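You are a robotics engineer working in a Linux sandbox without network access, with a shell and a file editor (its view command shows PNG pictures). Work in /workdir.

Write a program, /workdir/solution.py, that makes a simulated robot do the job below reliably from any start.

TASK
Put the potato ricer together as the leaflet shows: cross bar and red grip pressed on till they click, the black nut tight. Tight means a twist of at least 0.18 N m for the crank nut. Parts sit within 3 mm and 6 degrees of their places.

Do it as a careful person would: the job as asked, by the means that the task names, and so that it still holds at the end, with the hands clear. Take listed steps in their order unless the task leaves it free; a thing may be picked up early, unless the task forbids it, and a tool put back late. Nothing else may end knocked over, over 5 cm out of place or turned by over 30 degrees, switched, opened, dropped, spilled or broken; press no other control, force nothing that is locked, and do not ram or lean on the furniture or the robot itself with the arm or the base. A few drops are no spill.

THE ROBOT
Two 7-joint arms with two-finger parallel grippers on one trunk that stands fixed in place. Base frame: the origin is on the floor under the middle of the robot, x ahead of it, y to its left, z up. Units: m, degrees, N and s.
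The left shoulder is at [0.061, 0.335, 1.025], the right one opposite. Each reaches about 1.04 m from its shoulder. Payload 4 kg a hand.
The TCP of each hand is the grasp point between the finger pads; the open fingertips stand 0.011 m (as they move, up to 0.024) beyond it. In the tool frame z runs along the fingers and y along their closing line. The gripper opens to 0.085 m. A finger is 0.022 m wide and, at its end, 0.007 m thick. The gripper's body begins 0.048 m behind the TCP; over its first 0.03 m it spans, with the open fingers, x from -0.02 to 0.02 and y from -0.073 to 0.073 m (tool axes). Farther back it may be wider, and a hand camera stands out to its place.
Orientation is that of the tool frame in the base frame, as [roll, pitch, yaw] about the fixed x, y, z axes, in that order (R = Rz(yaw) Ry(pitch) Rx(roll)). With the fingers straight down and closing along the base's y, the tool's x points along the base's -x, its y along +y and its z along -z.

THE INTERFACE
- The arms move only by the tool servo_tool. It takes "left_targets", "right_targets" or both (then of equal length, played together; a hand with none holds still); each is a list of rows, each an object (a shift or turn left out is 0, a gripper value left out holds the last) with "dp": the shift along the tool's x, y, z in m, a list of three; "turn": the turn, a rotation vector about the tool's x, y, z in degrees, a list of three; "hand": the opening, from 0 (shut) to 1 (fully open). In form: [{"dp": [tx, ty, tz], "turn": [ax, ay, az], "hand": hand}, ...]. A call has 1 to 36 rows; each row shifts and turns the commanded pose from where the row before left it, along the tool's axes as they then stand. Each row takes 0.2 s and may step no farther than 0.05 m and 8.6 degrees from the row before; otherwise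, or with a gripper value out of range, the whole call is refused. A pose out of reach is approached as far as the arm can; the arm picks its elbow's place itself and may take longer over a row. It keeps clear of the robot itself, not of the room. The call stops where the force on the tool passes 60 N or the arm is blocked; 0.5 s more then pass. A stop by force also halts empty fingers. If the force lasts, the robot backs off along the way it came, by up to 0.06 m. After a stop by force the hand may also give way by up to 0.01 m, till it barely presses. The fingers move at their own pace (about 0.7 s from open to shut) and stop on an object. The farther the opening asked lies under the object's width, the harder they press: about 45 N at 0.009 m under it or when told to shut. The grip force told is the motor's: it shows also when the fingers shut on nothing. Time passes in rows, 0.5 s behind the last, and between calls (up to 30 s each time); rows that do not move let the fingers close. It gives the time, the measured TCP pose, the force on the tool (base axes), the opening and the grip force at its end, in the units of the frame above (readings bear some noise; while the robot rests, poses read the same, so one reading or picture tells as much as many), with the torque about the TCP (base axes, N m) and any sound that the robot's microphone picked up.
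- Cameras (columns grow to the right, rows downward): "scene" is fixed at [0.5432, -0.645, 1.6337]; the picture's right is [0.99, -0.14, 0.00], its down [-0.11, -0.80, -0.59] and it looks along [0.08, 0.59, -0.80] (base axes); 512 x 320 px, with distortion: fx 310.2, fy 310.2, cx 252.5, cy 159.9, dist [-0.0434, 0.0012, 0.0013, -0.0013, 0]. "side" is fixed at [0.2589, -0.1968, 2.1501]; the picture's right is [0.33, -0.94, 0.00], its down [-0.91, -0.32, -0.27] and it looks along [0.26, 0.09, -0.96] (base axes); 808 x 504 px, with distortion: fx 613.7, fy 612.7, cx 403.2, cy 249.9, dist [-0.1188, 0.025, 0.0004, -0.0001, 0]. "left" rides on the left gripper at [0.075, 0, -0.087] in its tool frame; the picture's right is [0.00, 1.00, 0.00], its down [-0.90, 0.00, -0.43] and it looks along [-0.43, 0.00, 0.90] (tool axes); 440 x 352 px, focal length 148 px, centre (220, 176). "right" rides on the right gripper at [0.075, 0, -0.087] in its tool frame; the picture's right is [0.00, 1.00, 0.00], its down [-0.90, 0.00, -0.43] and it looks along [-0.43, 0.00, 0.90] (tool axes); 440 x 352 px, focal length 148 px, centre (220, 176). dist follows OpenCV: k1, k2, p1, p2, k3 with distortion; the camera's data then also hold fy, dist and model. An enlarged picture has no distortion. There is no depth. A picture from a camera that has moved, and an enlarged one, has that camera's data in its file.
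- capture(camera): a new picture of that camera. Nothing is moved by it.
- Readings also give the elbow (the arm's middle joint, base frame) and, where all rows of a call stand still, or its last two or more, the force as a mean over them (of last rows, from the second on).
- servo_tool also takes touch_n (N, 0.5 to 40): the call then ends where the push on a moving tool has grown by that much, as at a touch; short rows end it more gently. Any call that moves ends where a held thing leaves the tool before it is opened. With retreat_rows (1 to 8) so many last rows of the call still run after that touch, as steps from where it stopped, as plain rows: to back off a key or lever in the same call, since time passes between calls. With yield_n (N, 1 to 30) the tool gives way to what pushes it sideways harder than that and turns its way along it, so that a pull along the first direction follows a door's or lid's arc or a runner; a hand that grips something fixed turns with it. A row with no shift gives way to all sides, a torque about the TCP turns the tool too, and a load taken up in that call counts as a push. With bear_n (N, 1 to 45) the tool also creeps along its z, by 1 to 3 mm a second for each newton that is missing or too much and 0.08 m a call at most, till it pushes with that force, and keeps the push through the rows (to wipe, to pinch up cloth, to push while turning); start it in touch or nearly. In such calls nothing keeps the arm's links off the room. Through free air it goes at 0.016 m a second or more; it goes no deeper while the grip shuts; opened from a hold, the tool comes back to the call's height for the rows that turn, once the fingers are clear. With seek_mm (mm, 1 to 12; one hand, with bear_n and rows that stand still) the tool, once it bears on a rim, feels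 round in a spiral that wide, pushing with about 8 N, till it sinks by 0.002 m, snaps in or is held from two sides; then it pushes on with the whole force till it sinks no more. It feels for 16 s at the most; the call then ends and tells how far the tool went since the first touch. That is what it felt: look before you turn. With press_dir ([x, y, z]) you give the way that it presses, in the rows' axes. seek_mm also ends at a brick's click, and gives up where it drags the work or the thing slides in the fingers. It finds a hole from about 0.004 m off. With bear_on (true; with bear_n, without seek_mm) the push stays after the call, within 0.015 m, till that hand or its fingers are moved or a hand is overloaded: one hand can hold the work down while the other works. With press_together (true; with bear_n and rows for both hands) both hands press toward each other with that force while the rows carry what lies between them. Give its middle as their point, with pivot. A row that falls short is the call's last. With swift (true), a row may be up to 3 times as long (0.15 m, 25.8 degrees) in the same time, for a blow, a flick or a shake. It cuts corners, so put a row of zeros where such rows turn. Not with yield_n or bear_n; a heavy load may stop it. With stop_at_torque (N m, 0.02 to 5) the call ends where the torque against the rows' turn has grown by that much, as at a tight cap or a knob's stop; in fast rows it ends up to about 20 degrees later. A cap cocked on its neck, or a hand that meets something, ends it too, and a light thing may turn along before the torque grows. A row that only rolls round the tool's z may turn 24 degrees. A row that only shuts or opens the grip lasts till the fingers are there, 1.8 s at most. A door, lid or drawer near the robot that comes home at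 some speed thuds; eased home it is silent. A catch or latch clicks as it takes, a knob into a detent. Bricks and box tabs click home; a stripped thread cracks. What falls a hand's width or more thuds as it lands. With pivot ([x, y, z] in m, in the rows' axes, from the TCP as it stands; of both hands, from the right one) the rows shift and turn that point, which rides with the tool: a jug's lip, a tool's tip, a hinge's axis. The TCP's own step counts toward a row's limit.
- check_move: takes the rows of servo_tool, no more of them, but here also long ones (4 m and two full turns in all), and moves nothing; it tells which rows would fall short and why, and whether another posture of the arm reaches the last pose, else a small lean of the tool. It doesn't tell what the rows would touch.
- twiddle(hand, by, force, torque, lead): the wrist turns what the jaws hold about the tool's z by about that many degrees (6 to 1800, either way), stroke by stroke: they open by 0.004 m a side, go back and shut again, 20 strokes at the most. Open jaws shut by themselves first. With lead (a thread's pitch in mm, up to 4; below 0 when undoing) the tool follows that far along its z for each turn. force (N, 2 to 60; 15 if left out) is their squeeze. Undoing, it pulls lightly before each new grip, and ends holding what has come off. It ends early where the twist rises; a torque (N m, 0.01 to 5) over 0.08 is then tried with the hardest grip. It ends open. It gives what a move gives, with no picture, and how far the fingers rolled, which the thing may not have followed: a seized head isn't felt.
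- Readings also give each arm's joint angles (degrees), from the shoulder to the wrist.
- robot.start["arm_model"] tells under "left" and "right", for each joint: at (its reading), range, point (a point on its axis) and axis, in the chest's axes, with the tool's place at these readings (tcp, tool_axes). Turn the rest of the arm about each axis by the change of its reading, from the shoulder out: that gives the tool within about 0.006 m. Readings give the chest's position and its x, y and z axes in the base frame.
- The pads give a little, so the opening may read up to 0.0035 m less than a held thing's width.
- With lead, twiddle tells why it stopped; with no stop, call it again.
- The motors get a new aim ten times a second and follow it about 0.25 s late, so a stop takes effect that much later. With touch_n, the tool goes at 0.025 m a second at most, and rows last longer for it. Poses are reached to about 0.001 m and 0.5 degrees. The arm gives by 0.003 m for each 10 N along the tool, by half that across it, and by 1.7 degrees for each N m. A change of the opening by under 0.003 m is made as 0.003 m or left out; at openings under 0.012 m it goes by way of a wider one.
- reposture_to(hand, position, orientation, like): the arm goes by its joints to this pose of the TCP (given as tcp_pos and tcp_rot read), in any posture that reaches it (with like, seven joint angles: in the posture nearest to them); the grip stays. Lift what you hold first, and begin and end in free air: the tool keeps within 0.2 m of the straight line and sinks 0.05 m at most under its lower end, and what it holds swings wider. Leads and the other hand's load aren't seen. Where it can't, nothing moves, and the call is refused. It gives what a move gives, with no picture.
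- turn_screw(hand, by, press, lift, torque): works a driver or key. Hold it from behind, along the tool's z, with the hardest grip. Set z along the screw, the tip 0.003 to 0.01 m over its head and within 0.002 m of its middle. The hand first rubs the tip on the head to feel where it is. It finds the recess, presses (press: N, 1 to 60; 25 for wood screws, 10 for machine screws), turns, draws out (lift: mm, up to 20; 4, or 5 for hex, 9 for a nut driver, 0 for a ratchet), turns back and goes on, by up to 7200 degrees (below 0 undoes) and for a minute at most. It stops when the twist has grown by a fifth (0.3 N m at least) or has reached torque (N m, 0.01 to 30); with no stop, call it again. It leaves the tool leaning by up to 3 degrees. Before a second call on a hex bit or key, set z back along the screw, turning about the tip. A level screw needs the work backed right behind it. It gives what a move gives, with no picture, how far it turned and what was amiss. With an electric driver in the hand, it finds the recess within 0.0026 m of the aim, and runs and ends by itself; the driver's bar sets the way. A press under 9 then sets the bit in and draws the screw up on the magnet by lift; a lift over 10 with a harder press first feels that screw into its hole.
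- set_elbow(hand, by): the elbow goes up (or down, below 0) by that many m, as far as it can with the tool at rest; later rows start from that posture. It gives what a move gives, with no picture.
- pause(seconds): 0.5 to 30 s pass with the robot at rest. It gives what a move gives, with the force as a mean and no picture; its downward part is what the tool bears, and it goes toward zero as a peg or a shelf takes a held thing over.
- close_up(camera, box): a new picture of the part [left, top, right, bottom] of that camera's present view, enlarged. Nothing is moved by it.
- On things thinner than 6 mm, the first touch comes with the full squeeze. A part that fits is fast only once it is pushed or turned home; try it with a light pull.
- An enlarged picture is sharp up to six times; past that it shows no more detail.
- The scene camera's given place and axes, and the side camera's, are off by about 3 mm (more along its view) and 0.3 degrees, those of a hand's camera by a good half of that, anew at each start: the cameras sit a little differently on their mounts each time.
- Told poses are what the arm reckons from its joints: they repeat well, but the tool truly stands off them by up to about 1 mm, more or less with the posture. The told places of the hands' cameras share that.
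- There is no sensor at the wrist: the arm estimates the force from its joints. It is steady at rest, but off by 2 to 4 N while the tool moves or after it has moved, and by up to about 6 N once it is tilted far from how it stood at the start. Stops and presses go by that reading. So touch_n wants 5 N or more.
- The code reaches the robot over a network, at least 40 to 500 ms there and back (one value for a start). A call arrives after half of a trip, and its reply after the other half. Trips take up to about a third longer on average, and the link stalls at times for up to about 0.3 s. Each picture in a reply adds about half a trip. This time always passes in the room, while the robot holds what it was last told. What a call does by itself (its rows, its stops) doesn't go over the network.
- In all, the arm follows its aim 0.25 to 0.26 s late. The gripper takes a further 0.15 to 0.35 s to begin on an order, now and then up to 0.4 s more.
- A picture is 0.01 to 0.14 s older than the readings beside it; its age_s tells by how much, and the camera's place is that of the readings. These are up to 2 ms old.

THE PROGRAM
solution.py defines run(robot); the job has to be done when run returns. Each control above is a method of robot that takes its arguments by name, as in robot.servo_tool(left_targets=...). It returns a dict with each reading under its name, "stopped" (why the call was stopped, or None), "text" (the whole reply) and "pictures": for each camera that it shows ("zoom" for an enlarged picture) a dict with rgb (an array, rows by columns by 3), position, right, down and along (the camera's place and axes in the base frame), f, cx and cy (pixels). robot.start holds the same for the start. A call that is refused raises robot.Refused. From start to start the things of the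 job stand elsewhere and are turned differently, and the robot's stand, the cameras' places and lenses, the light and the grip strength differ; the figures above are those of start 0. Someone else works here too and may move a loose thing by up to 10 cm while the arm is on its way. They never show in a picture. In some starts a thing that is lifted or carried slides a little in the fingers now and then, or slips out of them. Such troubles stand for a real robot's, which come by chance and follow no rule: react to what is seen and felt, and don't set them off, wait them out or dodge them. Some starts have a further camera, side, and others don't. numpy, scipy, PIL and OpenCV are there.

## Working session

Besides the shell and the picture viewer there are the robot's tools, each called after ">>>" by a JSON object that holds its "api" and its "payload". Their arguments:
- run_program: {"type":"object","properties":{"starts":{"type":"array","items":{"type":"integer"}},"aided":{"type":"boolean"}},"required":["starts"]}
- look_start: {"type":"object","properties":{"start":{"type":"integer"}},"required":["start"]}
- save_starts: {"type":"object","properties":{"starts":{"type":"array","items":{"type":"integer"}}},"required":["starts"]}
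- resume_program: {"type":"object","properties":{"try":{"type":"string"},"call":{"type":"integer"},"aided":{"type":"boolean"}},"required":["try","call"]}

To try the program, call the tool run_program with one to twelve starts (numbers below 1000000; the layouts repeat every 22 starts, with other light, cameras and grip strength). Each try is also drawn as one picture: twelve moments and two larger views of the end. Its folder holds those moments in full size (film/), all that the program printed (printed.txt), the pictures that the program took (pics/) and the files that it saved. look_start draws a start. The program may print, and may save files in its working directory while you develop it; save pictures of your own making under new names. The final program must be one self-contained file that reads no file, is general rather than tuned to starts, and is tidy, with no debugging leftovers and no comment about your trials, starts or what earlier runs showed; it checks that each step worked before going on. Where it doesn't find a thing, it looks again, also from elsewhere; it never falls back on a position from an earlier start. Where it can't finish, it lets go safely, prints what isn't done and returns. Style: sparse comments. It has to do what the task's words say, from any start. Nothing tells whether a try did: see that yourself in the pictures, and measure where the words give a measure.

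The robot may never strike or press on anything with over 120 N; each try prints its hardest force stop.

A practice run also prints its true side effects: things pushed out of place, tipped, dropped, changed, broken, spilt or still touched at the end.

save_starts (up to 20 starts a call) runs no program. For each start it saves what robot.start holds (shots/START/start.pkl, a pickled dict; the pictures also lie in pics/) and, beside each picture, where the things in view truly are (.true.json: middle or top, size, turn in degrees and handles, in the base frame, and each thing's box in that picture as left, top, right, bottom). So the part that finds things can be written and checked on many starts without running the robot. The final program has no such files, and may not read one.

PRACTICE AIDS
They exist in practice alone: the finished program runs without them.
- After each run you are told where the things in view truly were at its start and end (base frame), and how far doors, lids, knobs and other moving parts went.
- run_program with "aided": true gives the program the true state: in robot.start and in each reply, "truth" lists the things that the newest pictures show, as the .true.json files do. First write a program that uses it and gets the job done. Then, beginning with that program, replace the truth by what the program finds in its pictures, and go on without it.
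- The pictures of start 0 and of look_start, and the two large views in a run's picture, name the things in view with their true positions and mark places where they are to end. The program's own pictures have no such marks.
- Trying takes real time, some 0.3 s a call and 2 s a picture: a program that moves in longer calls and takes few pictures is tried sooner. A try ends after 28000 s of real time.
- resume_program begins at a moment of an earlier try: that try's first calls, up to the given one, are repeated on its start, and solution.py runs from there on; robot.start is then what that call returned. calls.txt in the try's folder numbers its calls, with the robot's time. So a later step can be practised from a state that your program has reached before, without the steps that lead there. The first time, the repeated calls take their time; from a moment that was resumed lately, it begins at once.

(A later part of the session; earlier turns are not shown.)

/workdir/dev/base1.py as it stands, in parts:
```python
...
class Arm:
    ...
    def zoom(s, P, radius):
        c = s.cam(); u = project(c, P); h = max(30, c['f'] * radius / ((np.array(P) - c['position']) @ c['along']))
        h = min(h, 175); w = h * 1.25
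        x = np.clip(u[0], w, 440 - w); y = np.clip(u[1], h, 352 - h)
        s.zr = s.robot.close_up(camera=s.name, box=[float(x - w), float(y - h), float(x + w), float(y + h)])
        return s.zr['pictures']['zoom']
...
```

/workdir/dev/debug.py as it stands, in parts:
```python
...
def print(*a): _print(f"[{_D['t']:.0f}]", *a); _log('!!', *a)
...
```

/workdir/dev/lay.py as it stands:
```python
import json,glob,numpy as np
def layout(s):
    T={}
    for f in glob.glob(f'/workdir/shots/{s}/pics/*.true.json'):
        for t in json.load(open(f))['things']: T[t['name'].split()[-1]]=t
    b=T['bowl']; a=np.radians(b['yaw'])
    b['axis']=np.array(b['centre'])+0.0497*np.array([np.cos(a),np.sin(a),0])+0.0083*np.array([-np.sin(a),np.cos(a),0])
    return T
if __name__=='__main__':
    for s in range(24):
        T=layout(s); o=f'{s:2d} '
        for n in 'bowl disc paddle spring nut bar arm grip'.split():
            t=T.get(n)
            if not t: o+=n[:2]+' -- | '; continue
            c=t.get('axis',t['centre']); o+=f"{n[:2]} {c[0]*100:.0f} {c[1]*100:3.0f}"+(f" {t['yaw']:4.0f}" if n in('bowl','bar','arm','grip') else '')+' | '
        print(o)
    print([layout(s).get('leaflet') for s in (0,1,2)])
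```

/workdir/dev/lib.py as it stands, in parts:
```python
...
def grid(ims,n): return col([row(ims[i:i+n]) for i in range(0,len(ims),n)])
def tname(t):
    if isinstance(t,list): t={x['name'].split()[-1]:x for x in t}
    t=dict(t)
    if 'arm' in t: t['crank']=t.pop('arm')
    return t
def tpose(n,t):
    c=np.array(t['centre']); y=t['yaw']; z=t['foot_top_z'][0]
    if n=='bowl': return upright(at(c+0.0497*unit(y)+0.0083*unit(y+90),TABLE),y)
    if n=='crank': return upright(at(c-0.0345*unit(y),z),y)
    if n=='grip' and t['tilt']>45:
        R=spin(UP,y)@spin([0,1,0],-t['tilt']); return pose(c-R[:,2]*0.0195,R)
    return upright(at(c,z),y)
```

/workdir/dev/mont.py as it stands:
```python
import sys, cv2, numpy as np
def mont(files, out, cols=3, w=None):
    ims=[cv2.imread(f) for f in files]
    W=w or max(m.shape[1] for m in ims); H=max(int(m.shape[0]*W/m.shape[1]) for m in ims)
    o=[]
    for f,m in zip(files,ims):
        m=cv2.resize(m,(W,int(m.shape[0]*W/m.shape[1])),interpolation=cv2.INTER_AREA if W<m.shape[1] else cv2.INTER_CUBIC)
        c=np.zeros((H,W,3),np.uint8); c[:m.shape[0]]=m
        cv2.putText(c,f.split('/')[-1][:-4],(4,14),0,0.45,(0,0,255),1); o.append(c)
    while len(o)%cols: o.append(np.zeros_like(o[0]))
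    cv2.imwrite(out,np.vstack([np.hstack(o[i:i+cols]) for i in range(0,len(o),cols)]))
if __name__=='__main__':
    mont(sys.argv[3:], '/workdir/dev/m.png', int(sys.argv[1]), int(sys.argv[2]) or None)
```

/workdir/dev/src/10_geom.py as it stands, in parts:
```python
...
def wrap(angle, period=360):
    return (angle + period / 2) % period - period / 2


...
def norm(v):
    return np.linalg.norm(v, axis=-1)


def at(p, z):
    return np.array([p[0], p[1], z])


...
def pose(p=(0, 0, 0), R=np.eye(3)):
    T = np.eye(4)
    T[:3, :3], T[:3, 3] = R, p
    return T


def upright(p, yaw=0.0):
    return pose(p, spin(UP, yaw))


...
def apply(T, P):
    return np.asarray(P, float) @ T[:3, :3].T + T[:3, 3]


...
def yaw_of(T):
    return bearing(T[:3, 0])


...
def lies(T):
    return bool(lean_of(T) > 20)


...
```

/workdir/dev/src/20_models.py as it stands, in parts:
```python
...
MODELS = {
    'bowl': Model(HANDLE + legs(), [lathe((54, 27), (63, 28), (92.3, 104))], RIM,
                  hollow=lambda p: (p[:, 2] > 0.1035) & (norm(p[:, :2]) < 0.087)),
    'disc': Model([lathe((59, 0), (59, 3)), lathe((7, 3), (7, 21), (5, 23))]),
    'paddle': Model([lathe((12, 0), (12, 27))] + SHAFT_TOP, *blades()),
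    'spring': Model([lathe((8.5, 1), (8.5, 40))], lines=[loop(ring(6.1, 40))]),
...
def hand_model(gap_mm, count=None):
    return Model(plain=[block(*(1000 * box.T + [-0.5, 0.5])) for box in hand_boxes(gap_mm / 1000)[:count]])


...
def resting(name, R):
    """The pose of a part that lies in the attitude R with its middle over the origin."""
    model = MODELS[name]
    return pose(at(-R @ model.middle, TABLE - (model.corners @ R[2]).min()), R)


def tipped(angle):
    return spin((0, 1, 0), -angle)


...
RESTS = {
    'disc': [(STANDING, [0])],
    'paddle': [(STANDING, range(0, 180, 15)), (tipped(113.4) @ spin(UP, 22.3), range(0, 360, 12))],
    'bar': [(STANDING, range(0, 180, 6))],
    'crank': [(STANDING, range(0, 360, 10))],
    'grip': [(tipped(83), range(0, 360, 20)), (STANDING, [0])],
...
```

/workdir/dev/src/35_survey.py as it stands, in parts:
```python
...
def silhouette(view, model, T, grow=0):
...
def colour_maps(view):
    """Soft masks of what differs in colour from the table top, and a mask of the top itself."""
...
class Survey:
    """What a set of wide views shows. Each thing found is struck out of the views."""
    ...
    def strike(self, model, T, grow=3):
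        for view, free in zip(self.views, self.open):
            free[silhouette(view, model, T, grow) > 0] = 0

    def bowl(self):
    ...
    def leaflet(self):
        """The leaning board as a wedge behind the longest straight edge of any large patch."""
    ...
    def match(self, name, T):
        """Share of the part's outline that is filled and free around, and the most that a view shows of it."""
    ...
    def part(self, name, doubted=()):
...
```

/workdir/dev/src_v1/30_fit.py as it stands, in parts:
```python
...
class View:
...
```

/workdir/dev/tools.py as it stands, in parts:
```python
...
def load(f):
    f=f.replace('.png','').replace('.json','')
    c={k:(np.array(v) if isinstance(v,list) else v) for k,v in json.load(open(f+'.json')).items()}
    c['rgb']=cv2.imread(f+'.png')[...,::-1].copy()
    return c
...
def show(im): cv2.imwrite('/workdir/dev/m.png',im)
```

```bash
cd /workdir; cut -c1-210 runs/023_start16/log.txt | grep -v truth | sed -n '4,82p'; ls runs/023_start16 | head -50 | tr '\n' ' '
```

```text
[8|8] plan disc right cost 0.4 FINAL [ 0.6   -0.373  0.769] [ 0. -0.  0.] -> [ 0.628 -0.055  0.77 ] [30. -0.  0.] slide [0. 0.]
[14|11]   inspect disc [(0.56), (0.56), (0.56), (0.43)] seen 0.49 err [0.3 1.  0.5] yaw -1.0 tilt 0.0/0 z [0.74, 0.763]
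[22|17]   held disc 0.51 gain 0.01 gap 0.014 d [-0.4 -0.2  0.1] rot -0.8 | nominal err [ 0.3  0.8 -0.5] yaw -1.0 tilt 0.0/0 z [0.74, 0.763]
[27|20]   bowl moved 0.7 score 0.53 err [-1.5  0.3] yaw -0.2 tilt 0.0/0 z [0.74, 0.844]
[27|20]   sight bowl 0.53 seen 0.60 d [ 0.6 -0.4] err [-1.5  0.3] yaw -0.2 tilt 0.0/0 z [0.74, 0.844]
[27|21]   held disc 0.47 gain 0.01 gap 0.014 d [-0.2 -0.2  0. ] rot -0.2 | nominal err [-0.1  1.   0.8] yaw -1.3 tilt 0.1/0 z [0.858, 0.881]
[31|25]    aligned [-0.64 -0.1   0.6 ] 0.55deg
[33|26]    feel True f [-1.   0.3  1.8] h 5.5
[50|27]    * the right tool went since the first touch: [-0.0056, -0.0027, -0.0011]
[50|27]    bear 10 {'seek_mm': 3} f [ 4.7 -0.8  7.5] h -1.1
[51|29]   held disc 0.43 gain 0.08 gap 0.0136 d [-1.2 -0.3 -0.7] rot 0.6 | nominal err [-0.3  0.6 -0.6] yaw -10.2 tilt 0.4/0 z [0.77, 0.793]
[53|30]    bear 8 {} f [ 4.1 -0.5  7. ] h -0.3
[62|40] survey 4 {'bowl': ([0.622, -0.057], -95, 0), 'paddle': ([0.772, -0.337], 136, 0), 'bar': ([0.622, 0.097], 100, 0), 'crank': ([0.707, 0.362], 71, 0), 'grip': ([0.701, 0.21], -160, 83), 'nut': ([0.775, -0
[62|40] plan paddle right cost 0.2 FINAL [ 0.771 -0.337  0.812] [ 0. 10.  0.] -> [ 0.617 -0.06   0.773] [ 9. 10.  0.] slide [0. 0.]
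[68|45]   inspect paddle [(0.53), (0.15), (0.53), (0.53), (0.48)] seen 0.90 err [-0.2  0.2  0.5] yaw -179.5 tilt 0.0/0 z [0.74, 0.849]
[78|51]   held paddle 0.43 gain 0.05 gap 0.01 d [ 1.5 -0.2 -1.9] rot -0.7 | nominal err [-0.2  0.8  0.5] yaw -179.5 tilt 0.0/0 z [0.74, 0.849]
[83|54]   bowl moved 0.6 score 0.53 err [-1.2  0.4] yaw 0.5 tilt 0.0/0 z [0.74, 0.844]
[83|55]   sight disc 0.28 seen 0.56 d [3.6 2.9] err [-2.4  0.6  0.5] yaw -8.4 tilt 0.0/0 z [0.77, 0.793]
[83|56]   held paddle 0.42 gain 0.06 gap 0.01 d [ 0.8 -0.3 -3.1] rot 0.1 | nominal err [-0.9 -0.1  0. ] yaw -180.0 tilt 0.1/0 z [0.857, 0.966]
[88|60]    aligned [-0.23  0.39  0.2 ] 0.14deg
[90|61]    feel True f [-0.1  1.2  3.4] h -0.1
[90|62]   held paddle 0.45 gain 0.05 gap 0.01 d [ 0.8 -0.2 -3.2] rot 0.2 | nominal err [-0.7  0.8  0.4] yaw -180.0 tilt 0.2/0 z [0.773, 0.882]
[92|63]    bear 8 {} f [0.4 0.  7.2] h -0.1
[97|71] survey 4 {'bowl': ([0.623, -0.057], -96, 0), 'bar': ([0.622, 0.097], 100, 0), 'crank': ([0.706, 0.364], 70, 0), 'grip': ([0.701, 0.211], -160, 83), 'nut': ([0.765, -0.011], 160, 89), 'spring': ([0.58, -
[97|71] plan spring right cost 0.2 FINAL [ 0.58  -0.192  0.784] [60. -0.  0.] -> [ 0.621 -0.056  0.801] [30. -0.  0.] slide [0. 0.]
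[102|74]   inspect spring [(0.46), (0.46), (0.46), (0.39)] seen 1.00 err [-0.1  0.4 -0.5] yaw -61.0 tilt 0.0/0 z [0.74, 0.781]
[109|81]   held spring 0.17 gain 0.01 gap 0.0164 d [0.5 0.2 1.6] rot 3.3 | nominal err [-0.5 -0.4 -1.5] yaw -61.0 tilt 0.0/0 z [0.74, 0.781]
[112|84]   bowl moved 1.0 score 0.51 err [-2.  -0.2] yaw 0.1 tilt 0.0/0 z [0.74, 0.844]
[112|85]   sight paddle 0.26 seen 1.00 d [0.9 0.1] err [-0.6  0.3  0.5] yaw -179.5 tilt 0.0/0 z [0.773, 0.882]
[112|86]   held spring 0.40 gain 0.13 gap 0.0164 d [-1.3  0.2  1.7] rot -6.3 | nominal err [-0.6  0.1 -1.3] yaw -59.8 tilt 0.4/1 z [0.895, 0.936]
[116|89]    aligned [ 0.17  0.1  -0.28] 0.26deg
[117|90]    feel True f [0.4 1.8 3.4] h 80.4
[134|91]    * the right tool went since the first touch: [-0.0018, -0.001, -0.0002]
[134|91]    bear 10 {'seek_mm': 3} f [ 0.7 -0.1  8.9] h 80.1
[137|93]    feel True f [1.  1.6 0.8] h 79.4
[139|97]   bowl moved 0.4 score 0.52 err [-1.6 -0.3] yaw 0.2 tilt 0.0/0 z [0.74, 0.844]
[139|98]   sight paddle 0.26 seen 1.00 d [0.7 0.9] err [-0.5  1.2  0.5] yaw -179.5 tilt 0.0/0 z [0.773, 0.882]
[139|99]   held spring 0.37 gain 0.01 gap 0.0164 d [ 0.7 -0.1  1.4] rot 3.5 | nominal err [-2.1 -0.4 -1.2] yaw -59.9 tilt 0.1/9 z [0.895, 0.938]
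[143|103]    aligned [0.01 0.35 0.42] 0.11deg
[144|104]    feel True f [1.3 2.5 1.3] h 80.3
[162|105]    * the right tool went since the first touch: [-0.0017, -0.0007, -0.0002]
[162|105]    bear 10 {'seek_mm': 3} f [ 0.3  2.3 10.5] h 80.1
[165|107]    feel True f [-0.1  1.7  0.8] h 57.1
[177|108]    * the right tool went since the first touch: [0.0008, -0.0033, -0.0576] | stopped in row 4 (right hand): it sank and bears again, or is held from two sides; the commanded pose is now t
[177|108]    bear 10 {'seek_mm': 3} f [ 0.4 -0.1  1.8] h -0.3
[177|109]   held spring 0.27 gain 0.04 gap 0.0164 d [0.  0.  0.5] rot 1.9 | nominal err [-2.  -0.6 -0.8] yaw -60.3 tilt 1.2/5 z [0.801, 0.844]
[179|110]    bear 8 {} f [-1.2 -0.8  8.6] h -0.5
[185|119] survey 4 {'bowl': ([0.622, -0.058], -96, 0), 'bar': ([0.622, 0.096], 100, 0), 'crank': ([0.706, 0.364], 70, 0), 'grip': ([0.701, 0.211], -163, 83), 'nut': ([0.764, -0.011], 160, 89)}
[185|119] plan bar left cost 10.3 stage [0.613 0.149 0.77 ] [-80.  30.   0.] -> [ 0.64 -0.32  0.74] [-30.  30.   0.] slide [-0.04  0.05]
[196|124]   inspect bar [(0.56), (0.55), (0.56), (0.54)] seen 0.34 err [-0.9  0.9  0. ] yaw -179.7 tilt 0.0/0 z [0.74, 0.764]
[204|131]   held bar 0.61 gain 0.05 gap 0.022 d [0.4 0.  1.2] rot 0.7 | nominal err [-1.2  0.8  0. ] yaw 179.3 tilt 0.0/0 z [0.74, 0.764]
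[209|133]    feel False f [ 1.3 -1.6 -1.8] h -92.1
[216|136]   held bar 0.62 gain 0.01 gap 0.022 d [-0.3  0.   2. ] rot 0.1 | nominal err [-1.2  0.2 -0.5] yaw 179.9 tilt 0.3/0 z [0.759, 0.783]
[219|138]    feel True f [ 0.2 -0.8 -0.1] h -94.1
[221|140] plan bar right cost 0.5 FINAL [ 0.64  -0.32   0.768] [-30.  -0.   0.] -> [ 0.622 -0.056  0.834] [84. -0.  0.] slide [0. 0.]
[230|145]   inspect bar [(0.48), (0.63), (0.52), (0.61)] seen 0.59 err [-0.   1.2  0. ] yaw 180.0 tilt 0.0/0 z [0.74, 0.764]
[237|150]   held bar 0.57 gain 0.01 gap 0.0216 d [ 0.  -0.3  0. ] rot 1.0 | nominal err [-0.2  0.8  0. ] yaw 180.0 tilt 0.0/0 z [0.74, 0.764]
[243|153]   bowl moved 0.8 score 0.56 err [-0.8 -0.5] yaw -0.9 tilt 0.0/0 z [0.74, 0.844]
[243|154]   sight paddle 0.22 seen 1.00 d [ 0.2 -1.3] err [-0.5  0.7  0.5] yaw -178.4 tilt 0.0/0 z [0.773, 0.882]
[243|155]   held bar 0.43 gain 0.03 gap 0.0216 d [-0.5 -0.7  0.9] rot 3.2 | nominal err [-0.4  0.1 -0.3] yaw -179.9 tilt 0.2/0 z [0.882, 0.907]
[248|159]    aligned [-0.34 -0.64  0.1 ] 0.19deg
[251|160]    feel True f [-0.4 -0.2  1.8] h 0.3
[251|161]   held bar 0.41 gain 0.01 gap 0.0216 d [-0.4 -0.6  0.8] rot 2.0 | nominal err [ 0.6 -0.3  0.3] yaw 180.0 tilt 0.2/0 z [0.834, 0.858]
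[252|162]    bear 18 {} f [-5.6 -3.1 18.3] h 0.0
[262|172]    aligned [-0.28  0.06 -0.4 ] 0.28deg
[263|173]    feel True f [0.1 0.9 2.5] [ 0.6234 -0.0583  0.8832]
[265|174]    * heard: snap
[265|174]    bear 22 {} f [-5.  -2.4 21.2] [ 0.624  -0.0581  0.882 ]
[273|185] survey 4 {'bowl': ([0.623, -0.058], -97, 0), 'crank': ([0.707, 0.364], 70, 0), 'grip': ([0.701, 0.211], -162, 83), 'nut': ([0.773, -0.012], 0, 0)}
[273|185] plan crank left cost 0.7 FINAL [0.706 0.363 0.768] [70. 10.  0.] -> [ 0.624 -0.057  0.859] [-36.  10.   0.] slide [0. 0.]
[280|190]   inspect crank [(0.42), (0.42), (0.42), (0.28), (0.28), (0.4)] seen 0.62 err [-0.6 -0.1 -0. ] yaw 0.6 tilt 0.0/0 z [0.74, 0.768]
[287|195]   held crank 0.42 gain 0.07 gap 0.022 d [-1.5 -0.2  1.1] rot 3.0 | nominal err [-0.2 -0.2  0. ] yaw -0.4 tilt 0.0/0 z [0.74, 0.768]
[292|198]   bowl moved 2.5 score 0.42 err [-3.3 -0.1] yaw -0.3 tilt 0.0/0 z [0.74, 0.844]
[292|199]   sight paddle 0.27 seen 0.88 d [ 0.9 -0.7] err [-1.1  0.   0.5] yaw 179.0 tilt 0.0/0 z [0.773, 0.882]
[292|200]   held crank 0.34 gain 0.01 gap 0.022 d [-2.3 -0.2  3.1] rot 1.0 | nominal err [-0.6 -0.6 -0.8] yaw -0.5 tilt 0.2/0 z [0.893, 0.922]
[297|204]    aligned [-0.44 -0.05 -0.1 ] 0.31deg
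[299|205]    feel False f [-0.5  0.5  4.4] h -0.2
[299|206]   held crank 0.33 gain 0.01 gap 0.022 d [-2.4  0.1  3.6] rot 0.2 | nominal err [-0.6 -0.2 -0. ] yaw 0.2 tilt 0.3/0 z [0.859, 0.887]
[301|207]    bear 8 {} f [-2.3  1.8  8. ] h -0.3
calls.txt dbg_001_insp_disc.jpg dbg_001_insp_disc.pkl dbg_002_held_disc.jpg dbg_002_held_disc.pkl dbg_003_sight_disc.jpg dbg_003_sight_disc.pkl dbg_004_held_disc.jpg dbg_004_held_disc.pkl dbg_005_held_disc.jpg dbg_005_held_disc.pkl dbg_006_insp_paddle.jpg dbg_006_insp_paddle.pkl dbg_007_held_paddle.jpg dbg_007_held_paddle.pkl dbg_008_sight_paddle.jpg dbg_008_sight_paddle.pkl dbg_009_held_paddle.jpg dbg_009_held_paddle.pkl dbg_010_held_paddle.jpg dbg_010_held_paddle.pkl dbg_011_insp_spring.jpg dbg_011_insp_spring.pkl dbg_012_held_spring.jpg dbg_012_held_spring.pkl dbg_013_sight_spring.jpg dbg_013_sight_spring.pkl dbg_014_held_spring.jpg dbg_014_held_spring.pkl dbg_015_sight_spring.jpg dbg_015_sight_spring.pkl dbg_016_held_spring.jpg dbg_016_held_spring.pkl dbg_017_held_spring.jpg dbg_017_held_spring.pkl dbg_018_insp_bar.jpg dbg_018_insp_bar.pkl dbg_019_held_bar.jpg dbg_019_held_bar.pkl dbg_020_held_bar.jpg dbg_020_held_bar.pkl dbg_021_insp_bar.jpg dbg_021_insp_bar.pkl dbg_022_held_bar.jpg dbg_022_held_bar.pkl dbg_023_sight_bar.jpg dbg_023_sight_bar.pkl dbg_024_held_bar.jpg dbg_024_held_bar.pkl dbg_025_held_bar.jpg 
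```

```bash
cd /workdir; python dev/mont.py 2 800 runs/023_start6/pics/265_zoom.png runs/023_start6/pics/267_zoom.png runs/023_start6/pics/268_zoom.png runs/023_start6/pics/269_zoom.png; ls runs/023_start6/pics | wc -l; tail -5 runs/023_start6/calls.txt
```

```text
208
231 315.2 s close_up
232 325.3 s close_up
233 325.4 s close_up
234 325.6 s close_up
235 325.7 s close_up
```

View /workdir/dev/m.png

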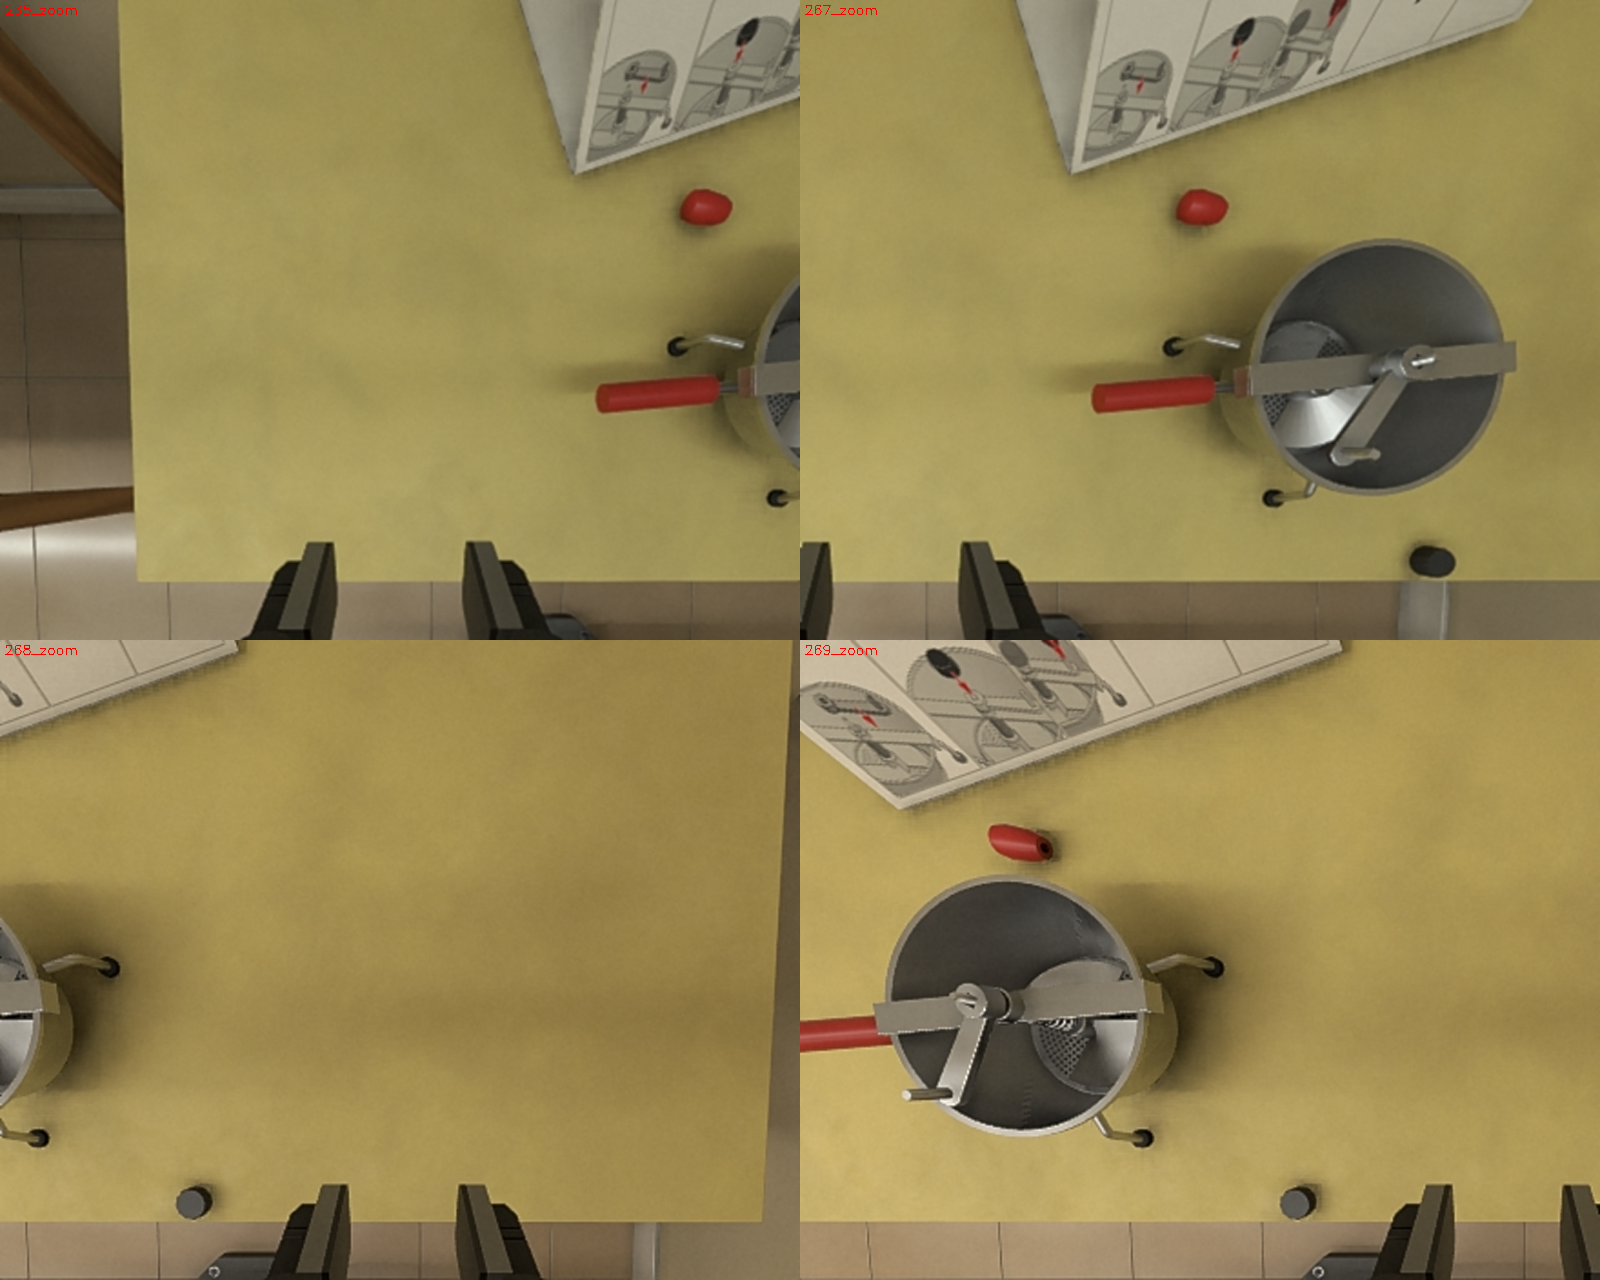

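```bash
cd /workdir/dev; cat > sv.py <<'E'
"""survey regression from run folders: groups of wide zooms + truth from log"""
import lib; from lib import *
import re,ast,os
LA=np.array([[0,1,0],[-.9,0,-.43],[-.43,0,.9]]); LA/=norm(LA)[:,None]
def mkview(f,gap=.085):
    c=load(f); v=View(c); R=np.linalg.solve(LA,v.axes).T; T=pose(v.eye-R@[.075,0,-.087],R)
    v.blockers=[(hand_model(85,11),T),(hand_model(40,11),T)]; return v
if __name__=='__main__':
    d='/workdir/runs/023_start6'
    views=[mkview(f'{d}/pics/{n}_zoom') for n in (265,267,268,269)]
    P=pickle.load(open(sorted(glob.glob(d+'/dbg_*.pkl'))[-1],'rb'))
    s=Survey(views); b=s.bowl(); s.strike(MODELS['bowl'],b)
    for n in ('disc','paddle','spring','bar'): s.strike(MODELS[n],P['places'][n])
    L=s.leaflet(); s.strike(*L)
    T=s.part('nut'); print(T[:3,3],s.match('nut',T))
    G=upright((.501,-.158,.74)); print(s.match('nut',G))
    show(grid([(cv2.cvtColor((255*m['black']*(.4+.6*o)).astype(np.uint8),cv2.COLOR_GRAY2BGR)*.8+o[...,None]*[50,0,0]).astype(np.uint8) for m,o in zip(s.maps,s.open)],2))
E
python sv.py
```

```text
[ 0.5024 -0.1582  0.74  ] (np.float32(0.4818361), np.float64(1.0))
(np.float32(0.5002641), np.float64(0.9788732394366197))
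```

View /workdir/dev/m.png

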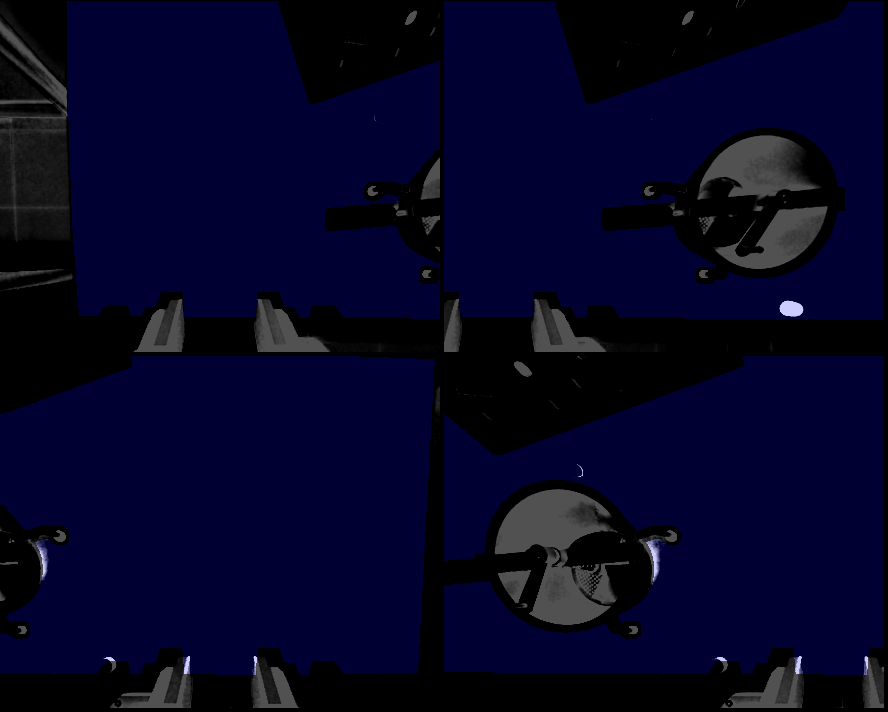

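```bash
cd /workdir; python dev/mont.py 4 440 runs/023_start16/dbg_01{2,4,6,7}*.jpg runs/023_start2/dbg_*held_spring.jpg runs/023_start6/dbg_*held_spring.jpg; grep -h "held " runs/023*/log.txt runs/022/log.txt runs/021*/log.txt 2>/dev/null| awk '{print $3,$4,$6}' | sort | awk '{a[$1]=a[$1]" "$2"/"$3} END{for(k in a)print k,a[k]}'; ls runs | tail -22 | tr '\n' ' '
```

```text
nut  0.28/0.00 0.32/-0.00 0.37/0.02 0.48/0.16 0.50/0.00 0.53/0.01
the  right/went
crank  0.28/0.04 0.30/0.01 0.33/0.01 0.34/0.01 0.36/0.12 0.39/0.02 0.41/0.12 0.42/0.07 0.43/0.01
spring  0.17/0.01 0.27/0.04 0.29/0.05 0.32/0.07 0.35/0.10 0.36/0.00 0.36/0.06 0.37/0.01 0.39/0.01 0.40/0.13
paddle  0.42/0.06 0.43/0.05 0.44/0.01 0.45/0.05 0.46/0.01 0.47/0.05 0.47/0.08 0.49/0.04 0.53/0.05
disc  0.43/0.08 0.47/0.01 0.47/0.01 0.48/-0.00 0.48/0.00 0.51/0.01 0.52/0.11 0.53/0.02 0.54/0.08
grip  0.13/0.05 0.17/0.03 0.41/0.01 0.43/0.01 0.45/0.01 0.46/0.02 0.46/0.30 0.49/0.01 0.49/0.03 0.51/0.07 0.54/0.00 0.54/0.01 0.54/0.34 0.59/0.00
bar  0.41/0.01 0.43/0.03 0.45/-0.00 0.48/0.01 0.53/0.00 0.54/0.08 0.56/0.00 0.56/0.01 0.57/0.01 0.60/0.04 0.61/0.02 0.61/0.05 0.62/0.01
019_start7 019_start8 019_start9 020_start1 020_start7 021_start1 021_start7 022_start0 022_start10 022_start11 022_start16 022_start2 022_start20 022_start3 022_start4 022_start5 022_start6 022_start8 022_start9 023_start16 023_start2 023_start6 
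```

View /workdir/dev/m.png

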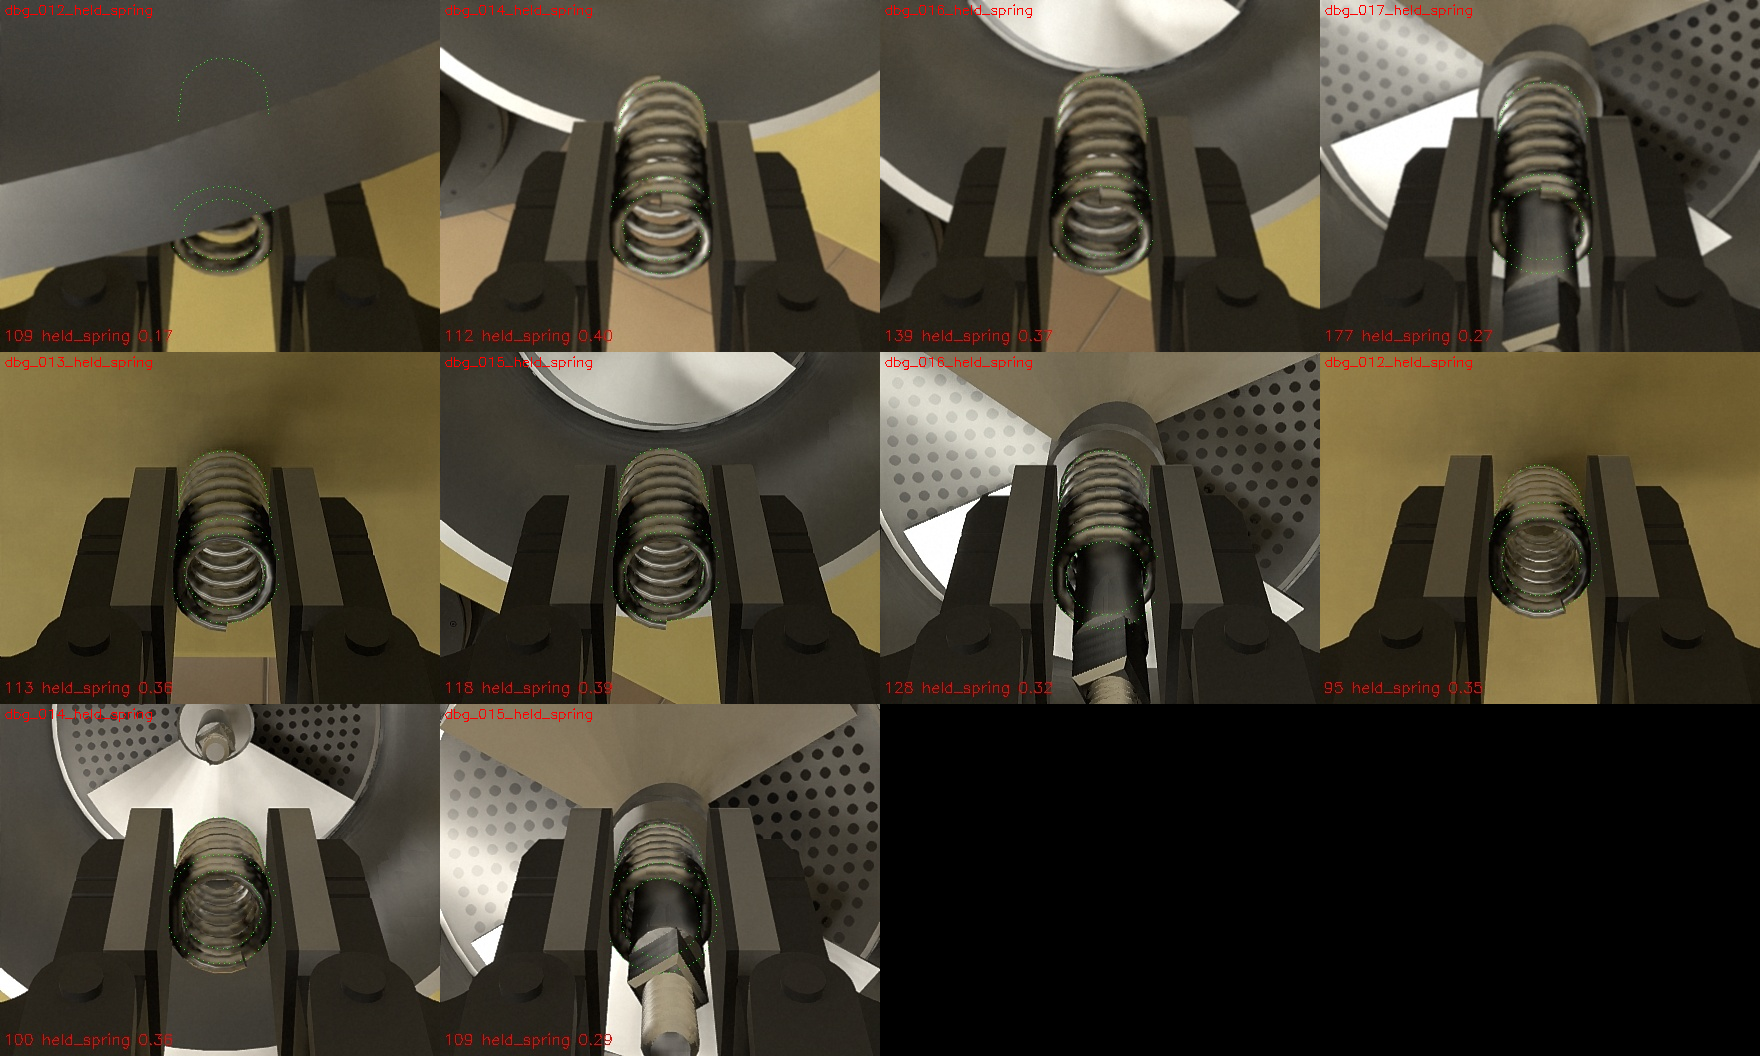

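```bash
cd /workdir/dev; cat t5.py | head -30; cat > svset.py <<'E'
"""collect survey groups from runs -> svset.pkl  (views, truth, fitted places)"""
import lib; from lib import *
from sv import mkview
import re,ast,os
out=[]
for d in sorted(glob.glob('/workdir/runs/02[1-3]_*')):
    pk=[pickle.load(open(f,'rb')) for f in sorted(glob.glob(d+'/dbg_*insp*.pkl'))]
    J=[(f,json.load(open(f))) for f in sorted(glob.glob(d+'/pics/*zoom.json'))]
    wide=[i for i,(f,j) in enumerate(J) if abs(j['position'][2]-1.19)<.03 and 230<j['f']<290]
    seen=set()
    for p in pk:
        if 'places' not in p: continue
        i=next((i for i,(f,j) in enumerate(J) if abs(j['f']-p['views'][0]['f'])<.01 and norm(np.array(j['position'])-p['views'][0]['position'])<.008),None)
        if i is None: continue
        g=[k for k in wide if k<i and abs(abs(J[k][1]['position'][1])-.35)<.01][-4:]
        if len(g)<4 or g[0] in seen: continue
        seen.add(g[0]); out.append(dict(run=d[-14:],files=[J[k][0] for k in g],truth=p['truth'],places=p['places'],fitted=p.get('fitted',[])))
pickle.dump(out,open('svset.pkl','wb')); print(len(out),sorted(set(o['run'] for o in out)))
E
python svset.py
```

```text
from lib import *
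ims=[]; L=[int(a) for a in sys.argv[1:]] or range(11)
for s in L:
    log=pickle.load(open(f'/workdir/runs/019_start{s}/log.pkl','rb')); views=[]; T=tname(layout(s)); t0=time.time()
    for e in log:
        H=pose(e['p'],e['R'])
        if e['tag']=='open':
            F=Fit([View(e['cam'])],pad_model(e['gap']),H,[(a,.007) for a in e['R'].T],stiffness=0.005); off=H[:3,3]-F.T[:3,3]
        if e['tag'] in('side','centre'): views.append(View(e['cam'],off,[(finger_model(e['gap']),H)]))
    S=Survey(views); B=S.bowl(); o=f"{s} bowl {((B-tpose('bowl',T['bowl']))[:2,3]*1000).round()} {wrap(yaw_of(B)-T['bowl']['yaw']):.0f}"
    S.strike(MODELS['bowl'],B); Lf=S.leaflet(); S.strike(*Lf); found=[(MODELS['bowl'],B),Lf]
    for n in RESTS:
        q,P=S.part(n)
        if P is None: o+=f' | {n} NONE'; continue
        S.strike(MODELS[n],P); found.append((MODELS[n],P)); Q=tpose(n,T[n])
        o+=f" | {n[:2]} {q:.2f} {norm(apply(P,MODELS[n].middle)-apply(Q,MODELS[n].middle))*1000:.0f}"+(f" {wrap(yaw_of(P)-yaw_of(Q),180 if n in('bar','paddle') else 360):.0f}d" if n in('bar','paddle','crank','grip') else '')
    print(o,round(time.time()-t0,1))
    if len(ims)<8:
      for v,f in zip(views,S.open):
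        im=v.rgb[...,::-1].copy(); im[f==0]=im[f==0]*0.7+[60,0,0]
        for m,P in found[2:]+found[:1]: draw(v,m,P,im)
        ims.append(im)
show(grid(ims,4))
40 ['ns/022_start10', 'ns/022_start11', 'ns/022_start16', 'ns/022_start20', 'ns/023_start16', 'uns/021_start1', 'uns/021_start7', 'uns/022_start0', 'uns/022_start2', 'uns/022_start3', 'uns/022_start4', 'uns/022_start6', 'uns/022_start8', 'uns/022_start9', 'uns/023_start2', 'uns/023_start6']
```

```bash
cd /workdir/dev; cat > svt.py <<'E'
"""run the survey on svset.pkl; print rating of chosen and of the true pose"""
import lib; from lib import *
from sv import mkview
S=pickle.load(open('svset.pkl','rb')); sel=[int(a) for a in sys.argv[1:]] or range(len(S))
def truepose(n,t):
    if n=='grip' and t['tilt']>45: return upright(at(t['centre'],0),t['yaw'])@resting('grip',tipped(83))
    return tpose(n,t)
for i in sel:
    e=S[i]; t=tname(e['truth']); views=[mkview(f) for f in e['files']]
    for v in views: v.blockers=v.blockers[:1]
    s=Survey(views); b=s.bowl(); s.strike(MODELS['bowl'],b)
    for n in e['fitted']: s.strike(MODELS[n],e['places'][n])
    L=s.leaflet(); s.strike(*L); o=f"{i} {e['run'][-11:]}"
    for n in RESTS:
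        if n in e['fitted'] or n not in t: continue
        Q=truepose(n,t[n]); qt=s.match(n,Q)[0]
        if n in('nut','spring') and '-c' in os.environ.get('X',''):
            st=[]
            for v,f in zip(views,s.open):
                r,g,bl=cv2.split(np.log(v.rgb.astype(np.float32)+8)); y=(r+g)/2-bl; top=colour_maps(v)['top']
                m=cv2.erode(silhouette(v,MODELS[n],Q),np.ones((3,3)))*f>0
                if m.sum()>10: st.append(f"{np.median(g[m])-np.median(g[top]):.2f},{np.median(y[m])/np.median(y[top]):.2f}")
            o+=f" [{' '.join(st)}]"
        T=s.part(n); T=T[1] if isinstance(T,tuple) else T
        if T is None: o+=f' | {n[:2]} NONE/{qt:.2f}'; continue
        d=norm(apply(T,MODELS[n].middle)-apply(Q,MODELS[n].middle))*1000
        o+=f" | {n[:2]} {s.match(n,T)[0]:.2f}/{qt:.2f}"+(f" D{d:.0f}" if d>6 else '')+(' LIES' if lies(T)!=lies(Q) else '')
        if n in('crank','grip') and abs(wrap(yaw_of(T)-yaw_of(Q)))>25: o+=' FLIP'
        s.strike(MODELS[n],T)
    print(o,flush=True)
E
sed -i '2a import os' svt.py; (X=-c python svt.py $(seq 0 2 39) > /tmp/a.txt &) ; X=-c python svt.py $(seq 1 2 39) > /tmp/b.txt; sleep 8; sort -n /tmp/a.txt /tmp/b.txt
```

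```text
0 /021_start1 | di 0.96/0.96 | pa 0.93/0.92 | ba 0.96/0.94 | cr 0.83/0.69 | gr 0.85/0.77 D9 LIES [-1.18,0.31 -1.00,0.20 -1.05,0.20] | nu 0.74/0.73 [-0.41,0.43 -0.35,0.28 -0.39,0.36] | sp 0.68/0.65
1 /021_start7 | di 0.98/0.97 | pa 0.83/0.81 | ba 0.96/0.95 | cr 0.77/0.70 | gr 0.89/0.84 [-1.20,0.37 -0.99,0.29 -1.04,0.30] | nu 0.80/0.68 D10 LIES [-0.46,0.52 -0.22,0.28 -0.33,0.27] | sp 0.69/0.66
2 /021_start7 | gr 0.71/0.44 FLIP
3 /022_start0 | di 0.97/0.96 | pa 0.95/0.94 | ba 0.89/0.86 | cr 0.79/0.77 | gr 0.81/0.79 [-1.12,0.41 -0.55,0.04 -0.60,0.04] | nu 0.42/0.44 [-0.19,0.13 -0.28,0.15] | sp 0.81/0.78
4 022_start10 | di 0.97/0.96 | pa 0.87/0.86 | ba 0.89/0.88 | cr 0.78/0.78 | gr 0.81/0.81 FLIP [-1.10,0.28 -1.11,0.32] | nu 0.80/0.69 D7 LIES [-0.32,0.51 -0.37,0.42 -0.43,0.38] | sp 0.60/0.56
5 022_start11 | di 0.97/0.96 | pa 0.87/0.84 | ba 0.90/0.80 | cr 0.85/0.76 | gr 0.91/0.82 LIES FLIP [-0.90,0.13 -0.93,0.14] | nu 0.75/0.72 D6 LIES [-0.25,0.20 -0.34,0.25] | sp 0.80/0.68
6 022_start16 | di 0.99/0.98 | pa 0.93/0.92 | ba 0.92/0.92 | cr 0.84/0.77 | gr 0.81/0.78 FLIP [-1.36,0.38 -1.22,0.30 -0.98,0.47 -1.06,0.50] | nu 0.76/0.75 [-0.28,0.36 -0.40,0.34] | sp 0.78/0.74
7 022_start16 | di 0.99/0.98 | pa 0.93/0.92 | ba 0.92/0.92 | cr 0.84/0.78 | gr 0.81/0.79 FLIP [-1.36,0.40 -1.22,0.30 -0.98,0.43 -1.07,0.48] | nu 0.77/0.75 D7 LIES [-0.27,0.33 -0.35,0.37] | sp 0.76/0.72
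8 022_start16 | di 0.99/0.98 | pa 0.93/0.92 | ba 0.92/0.92 | cr 0.83/0.79 | gr 0.81/0.79 FLIP [-1.35,0.38 -1.20,0.30 -0.98,0.42 -1.06,0.50] | nu 0.77/0.76 [-0.29,0.30 -0.34,0.34] | sp 0.79/0.75
9 /022_start2 | di 0.99/0.99 | pa 0.93/0.91 | ba 0.78/0.79 | cr 0.78/0.78 | gr 0.80/0.81 [-1.12,0.33] | nu 0.90/0.79 D7 LIES [-0.41,0.53 -0.43,0.45] | sp 0.57/0.55
10 /022_start2 | ba NONE/0.00 | cr 0.62/0.00 D758 FLIP | gr 0.81/0.80 [-0.07,1.02] | nu 0.68/0.00 D928 LIES
11 022_start20 | di 0.98/0.97 | pa 0.93/0.92 | ba 0.87/0.77 | cr 0.86/0.85 | gr 0.83/0.79 D8 LIES FLIP [-0.99,0.20 -1.07,0.21] | nu 0.76/0.72 D6 LIES [-0.47,0.47 -0.42,0.41 -0.06,0.18 -0.21,0.32] | sp 0.74/0.70
12 /022_start3 | di 0.96/0.96 | pa 0.90/0.84 | ba 0.94/0.93 | cr 0.82/0.75 | gr 0.84/0.83 [-1.10,0.24 -1.16,0.28] | nu 0.89/0.78 D7 LIES [-0.20,0.39 -0.43,0.49] | sp 0.63/0.63
13 /022_start4 | di 0.97/0.96 | pa 0.92/0.85 | ba 0.94/0.92 | cr 0.84/0.77 | gr 0.81/0.76 FLIP [-1.00,0.30 -1.06,0.31] | nu 0.89/0.74 D7 LIES [-0.50,0.63 -0.57,0.66] | sp 0.54/0.46
14 /022_start4 | gr 0.81/0.77 FLIP
15 /022_start4 | gr 0.80/0.76 FLIP
16 /022_start4 | gr 0.80/0.76 FLIP
17 /022_start6 | di 0.98/0.97 | pa 0.87/0.84 | ba 0.92/0.87 | cr 0.91/0.90 | gr 0.80/0.81 [-1.09,0.41 -0.47,0.38 -0.54,0.50] | nu 0.48/0.50 [-0.43,0.49 -0.20,0.32 -0.28,0.33] | sp 0.69/0.68
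18 /022_start6 | ba NONE/0.00 | cr 0.63/0.00 D607 FLIP | gr 0.81/0.82 [0.01,0.99 0.13,0.91 0.08,0.93] | nu 0.65/-0.00 D210 LIES
19 /022_start8 | di 0.94/0.93 | pa 0.92/0.90 | ba 0.89/0.82 | cr 0.74/0.73 | gr 0.85/0.80 FLIP [-1.16,0.29 -1.23,0.31] | nu 0.84/0.76 D7 LIES [-0.51,0.84 -0.51,0.59 -0.58,0.66] | sp 0.42/0.39
20 /022_start9 | di 0.96/0.95 | pa 0.88/0.86 | ba 0.89/0.80 | cr 0.94/0.92 | gr 0.83/0.82 [-1.33,0.31 -1.06,0.19 -1.07,0.19] | nu 0.83/0.79 D6 LIES [-0.19,0.13 -0.16,0.23 -0.07,0.27 -0.08,0.32] | sp 0.81/0.77
21 023_start16 | di 0.99/0.98 | pa 0.93/0.92 | ba 0.92/0.91 | cr 0.83/0.76 | gr 0.82/0.78 FLIP [-1.39,0.39 -1.22,0.28 -0.98,0.47 -1.06,0.48] | nu 0.75/0.75 [-0.32,0.38 -0.35,0.32] | sp 0.77/0.74
22 023_start16 | pa 0.93/0.92 | ba 0.92/0.92 | cr 0.84/0.78 | gr 0.82/0.79 FLIP [-1.37,0.41 -1.20,0.30 -0.98,0.47 -1.06,0.51] | nu 0.74/0.75 [-0.28,0.40 -0.35,0.33] | sp 0.77/0.74
23 023_start16 | ba 0.93/0.92 | cr 0.84/0.78 | gr 0.82/0.79 FLIP [-1.35,0.42 -1.21,0.29 -0.98,0.46 -1.06,0.50] | nu 0.75/0.75 D7 LIES [-0.32,0.34 -0.42,0.43] | sp 0.75/0.71
24 023_start16 | ba 0.92/0.92 | cr 0.84/0.77 | gr 0.82/0.78 [-1.36,0.40 -1.19,0.32 -0.99,0.44 -1.05,0.50] | nu 0.75/0.75 D7 LIES
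25 023_start16 | cr 0.84/0.79 | gr 0.82/0.79 [-1.34,0.39 -1.21,0.30 -0.98,0.43 -1.05,0.48] | nu 0.75/0.75
26 023_start16 | gr 0.81/0.80 FLIP [-1.39,0.41 -1.21,0.30 -1.00,0.48 -1.05,0.50] | nu 0.74/0.75
27 023_start16 | gr 0.82/0.80 FLIP
28 /023_start2 | di 0.99/0.99 | pa 0.93/0.92 | ba 0.79/0.79 | cr 0.77/0.77 | gr 0.81/0.81 [-1.12,0.32] | nu 0.90/0.80 D7 LIES [-0.49,0.53 -0.50,0.49] | sp 0.57/0.56
29 /023_start2 | pa 0.93/0.91 | ba 0.80/0.80 | cr 0.77/0.78 | gr 0.80/0.80 [-1.11,0.34] | nu 0.90/0.80 D6 LIES [-0.43,0.60 -0.48,0.56] | sp 0.57/0.40 D40 LIES
30 /023_start2 | ba 0.83/0.83 | cr 0.83/0.83 | gr 0.74/0.78 FLIP [-1.11,0.34] | nu 0.91/0.80 D6 LIES [-0.66,0.60 -0.63,0.67] | sp 0.62/0.24 D98 LIES
31 /023_start2 | ba 0.78/0.79 | cr 0.76/0.76 | gr 0.80/0.80 [-1.13,0.35] | nu 0.90/0.78 D7 LIES
32 /023_start2 | cr 0.75/0.76 | gr 0.81/0.80 [-1.14,0.34] | nu 0.90/0.78 D7 LIES
33 /023_start2 | gr 0.81/0.80 [-1.14,0.34] | nu 0.90/0.79 D7 LIES
34 /023_start2 | gr 0.80/0.81
35 /023_start6 | di 0.98/0.97 | pa 0.87/0.85 | ba 0.92/0.85 | cr 0.90/0.90 | gr 0.78/0.81 [-1.09,0.41 -0.48,0.40 -0.53,0.42] | nu 0.50/0.52 [-0.38,0.44 -0.19,0.33 -0.23,0.33] | sp 0.70/0.68
36 /023_start6 | pa 0.87/0.85 | ba 0.92/0.85 | cr 0.90/0.90 | gr 0.80/0.81 [-1.08,0.43 -0.46,0.35 -0.52,0.35] | nu 0.48/0.49 [-0.40,0.41 -0.23,0.31 -0.26,0.32] | sp 0.70/0.69
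37 /023_start6 | ba 0.92/0.85 | cr 0.90/0.90 | gr 0.81/0.81 [-1.09,0.40 -0.46,0.33 -0.52,0.35] | nu 0.52/0.53 [-0.38,0.46 -0.19,0.33 -0.23,0.32] | sp 0.68/0.67
38 /023_start6 | ba 0.92/0.85 | cr 0.90/0.90 | gr 0.80/0.81 [-1.08,0.38 -0.46,0.26 -0.52,0.28] | nu 0.59/0.49 D213 LIES
39 /023_start6 | cr 0.90/0.90 | gr 0.80/0.82 [-1.09,0.38 -0.46,0.25 -0.52,0.27] | nu 0.50/0.51
```

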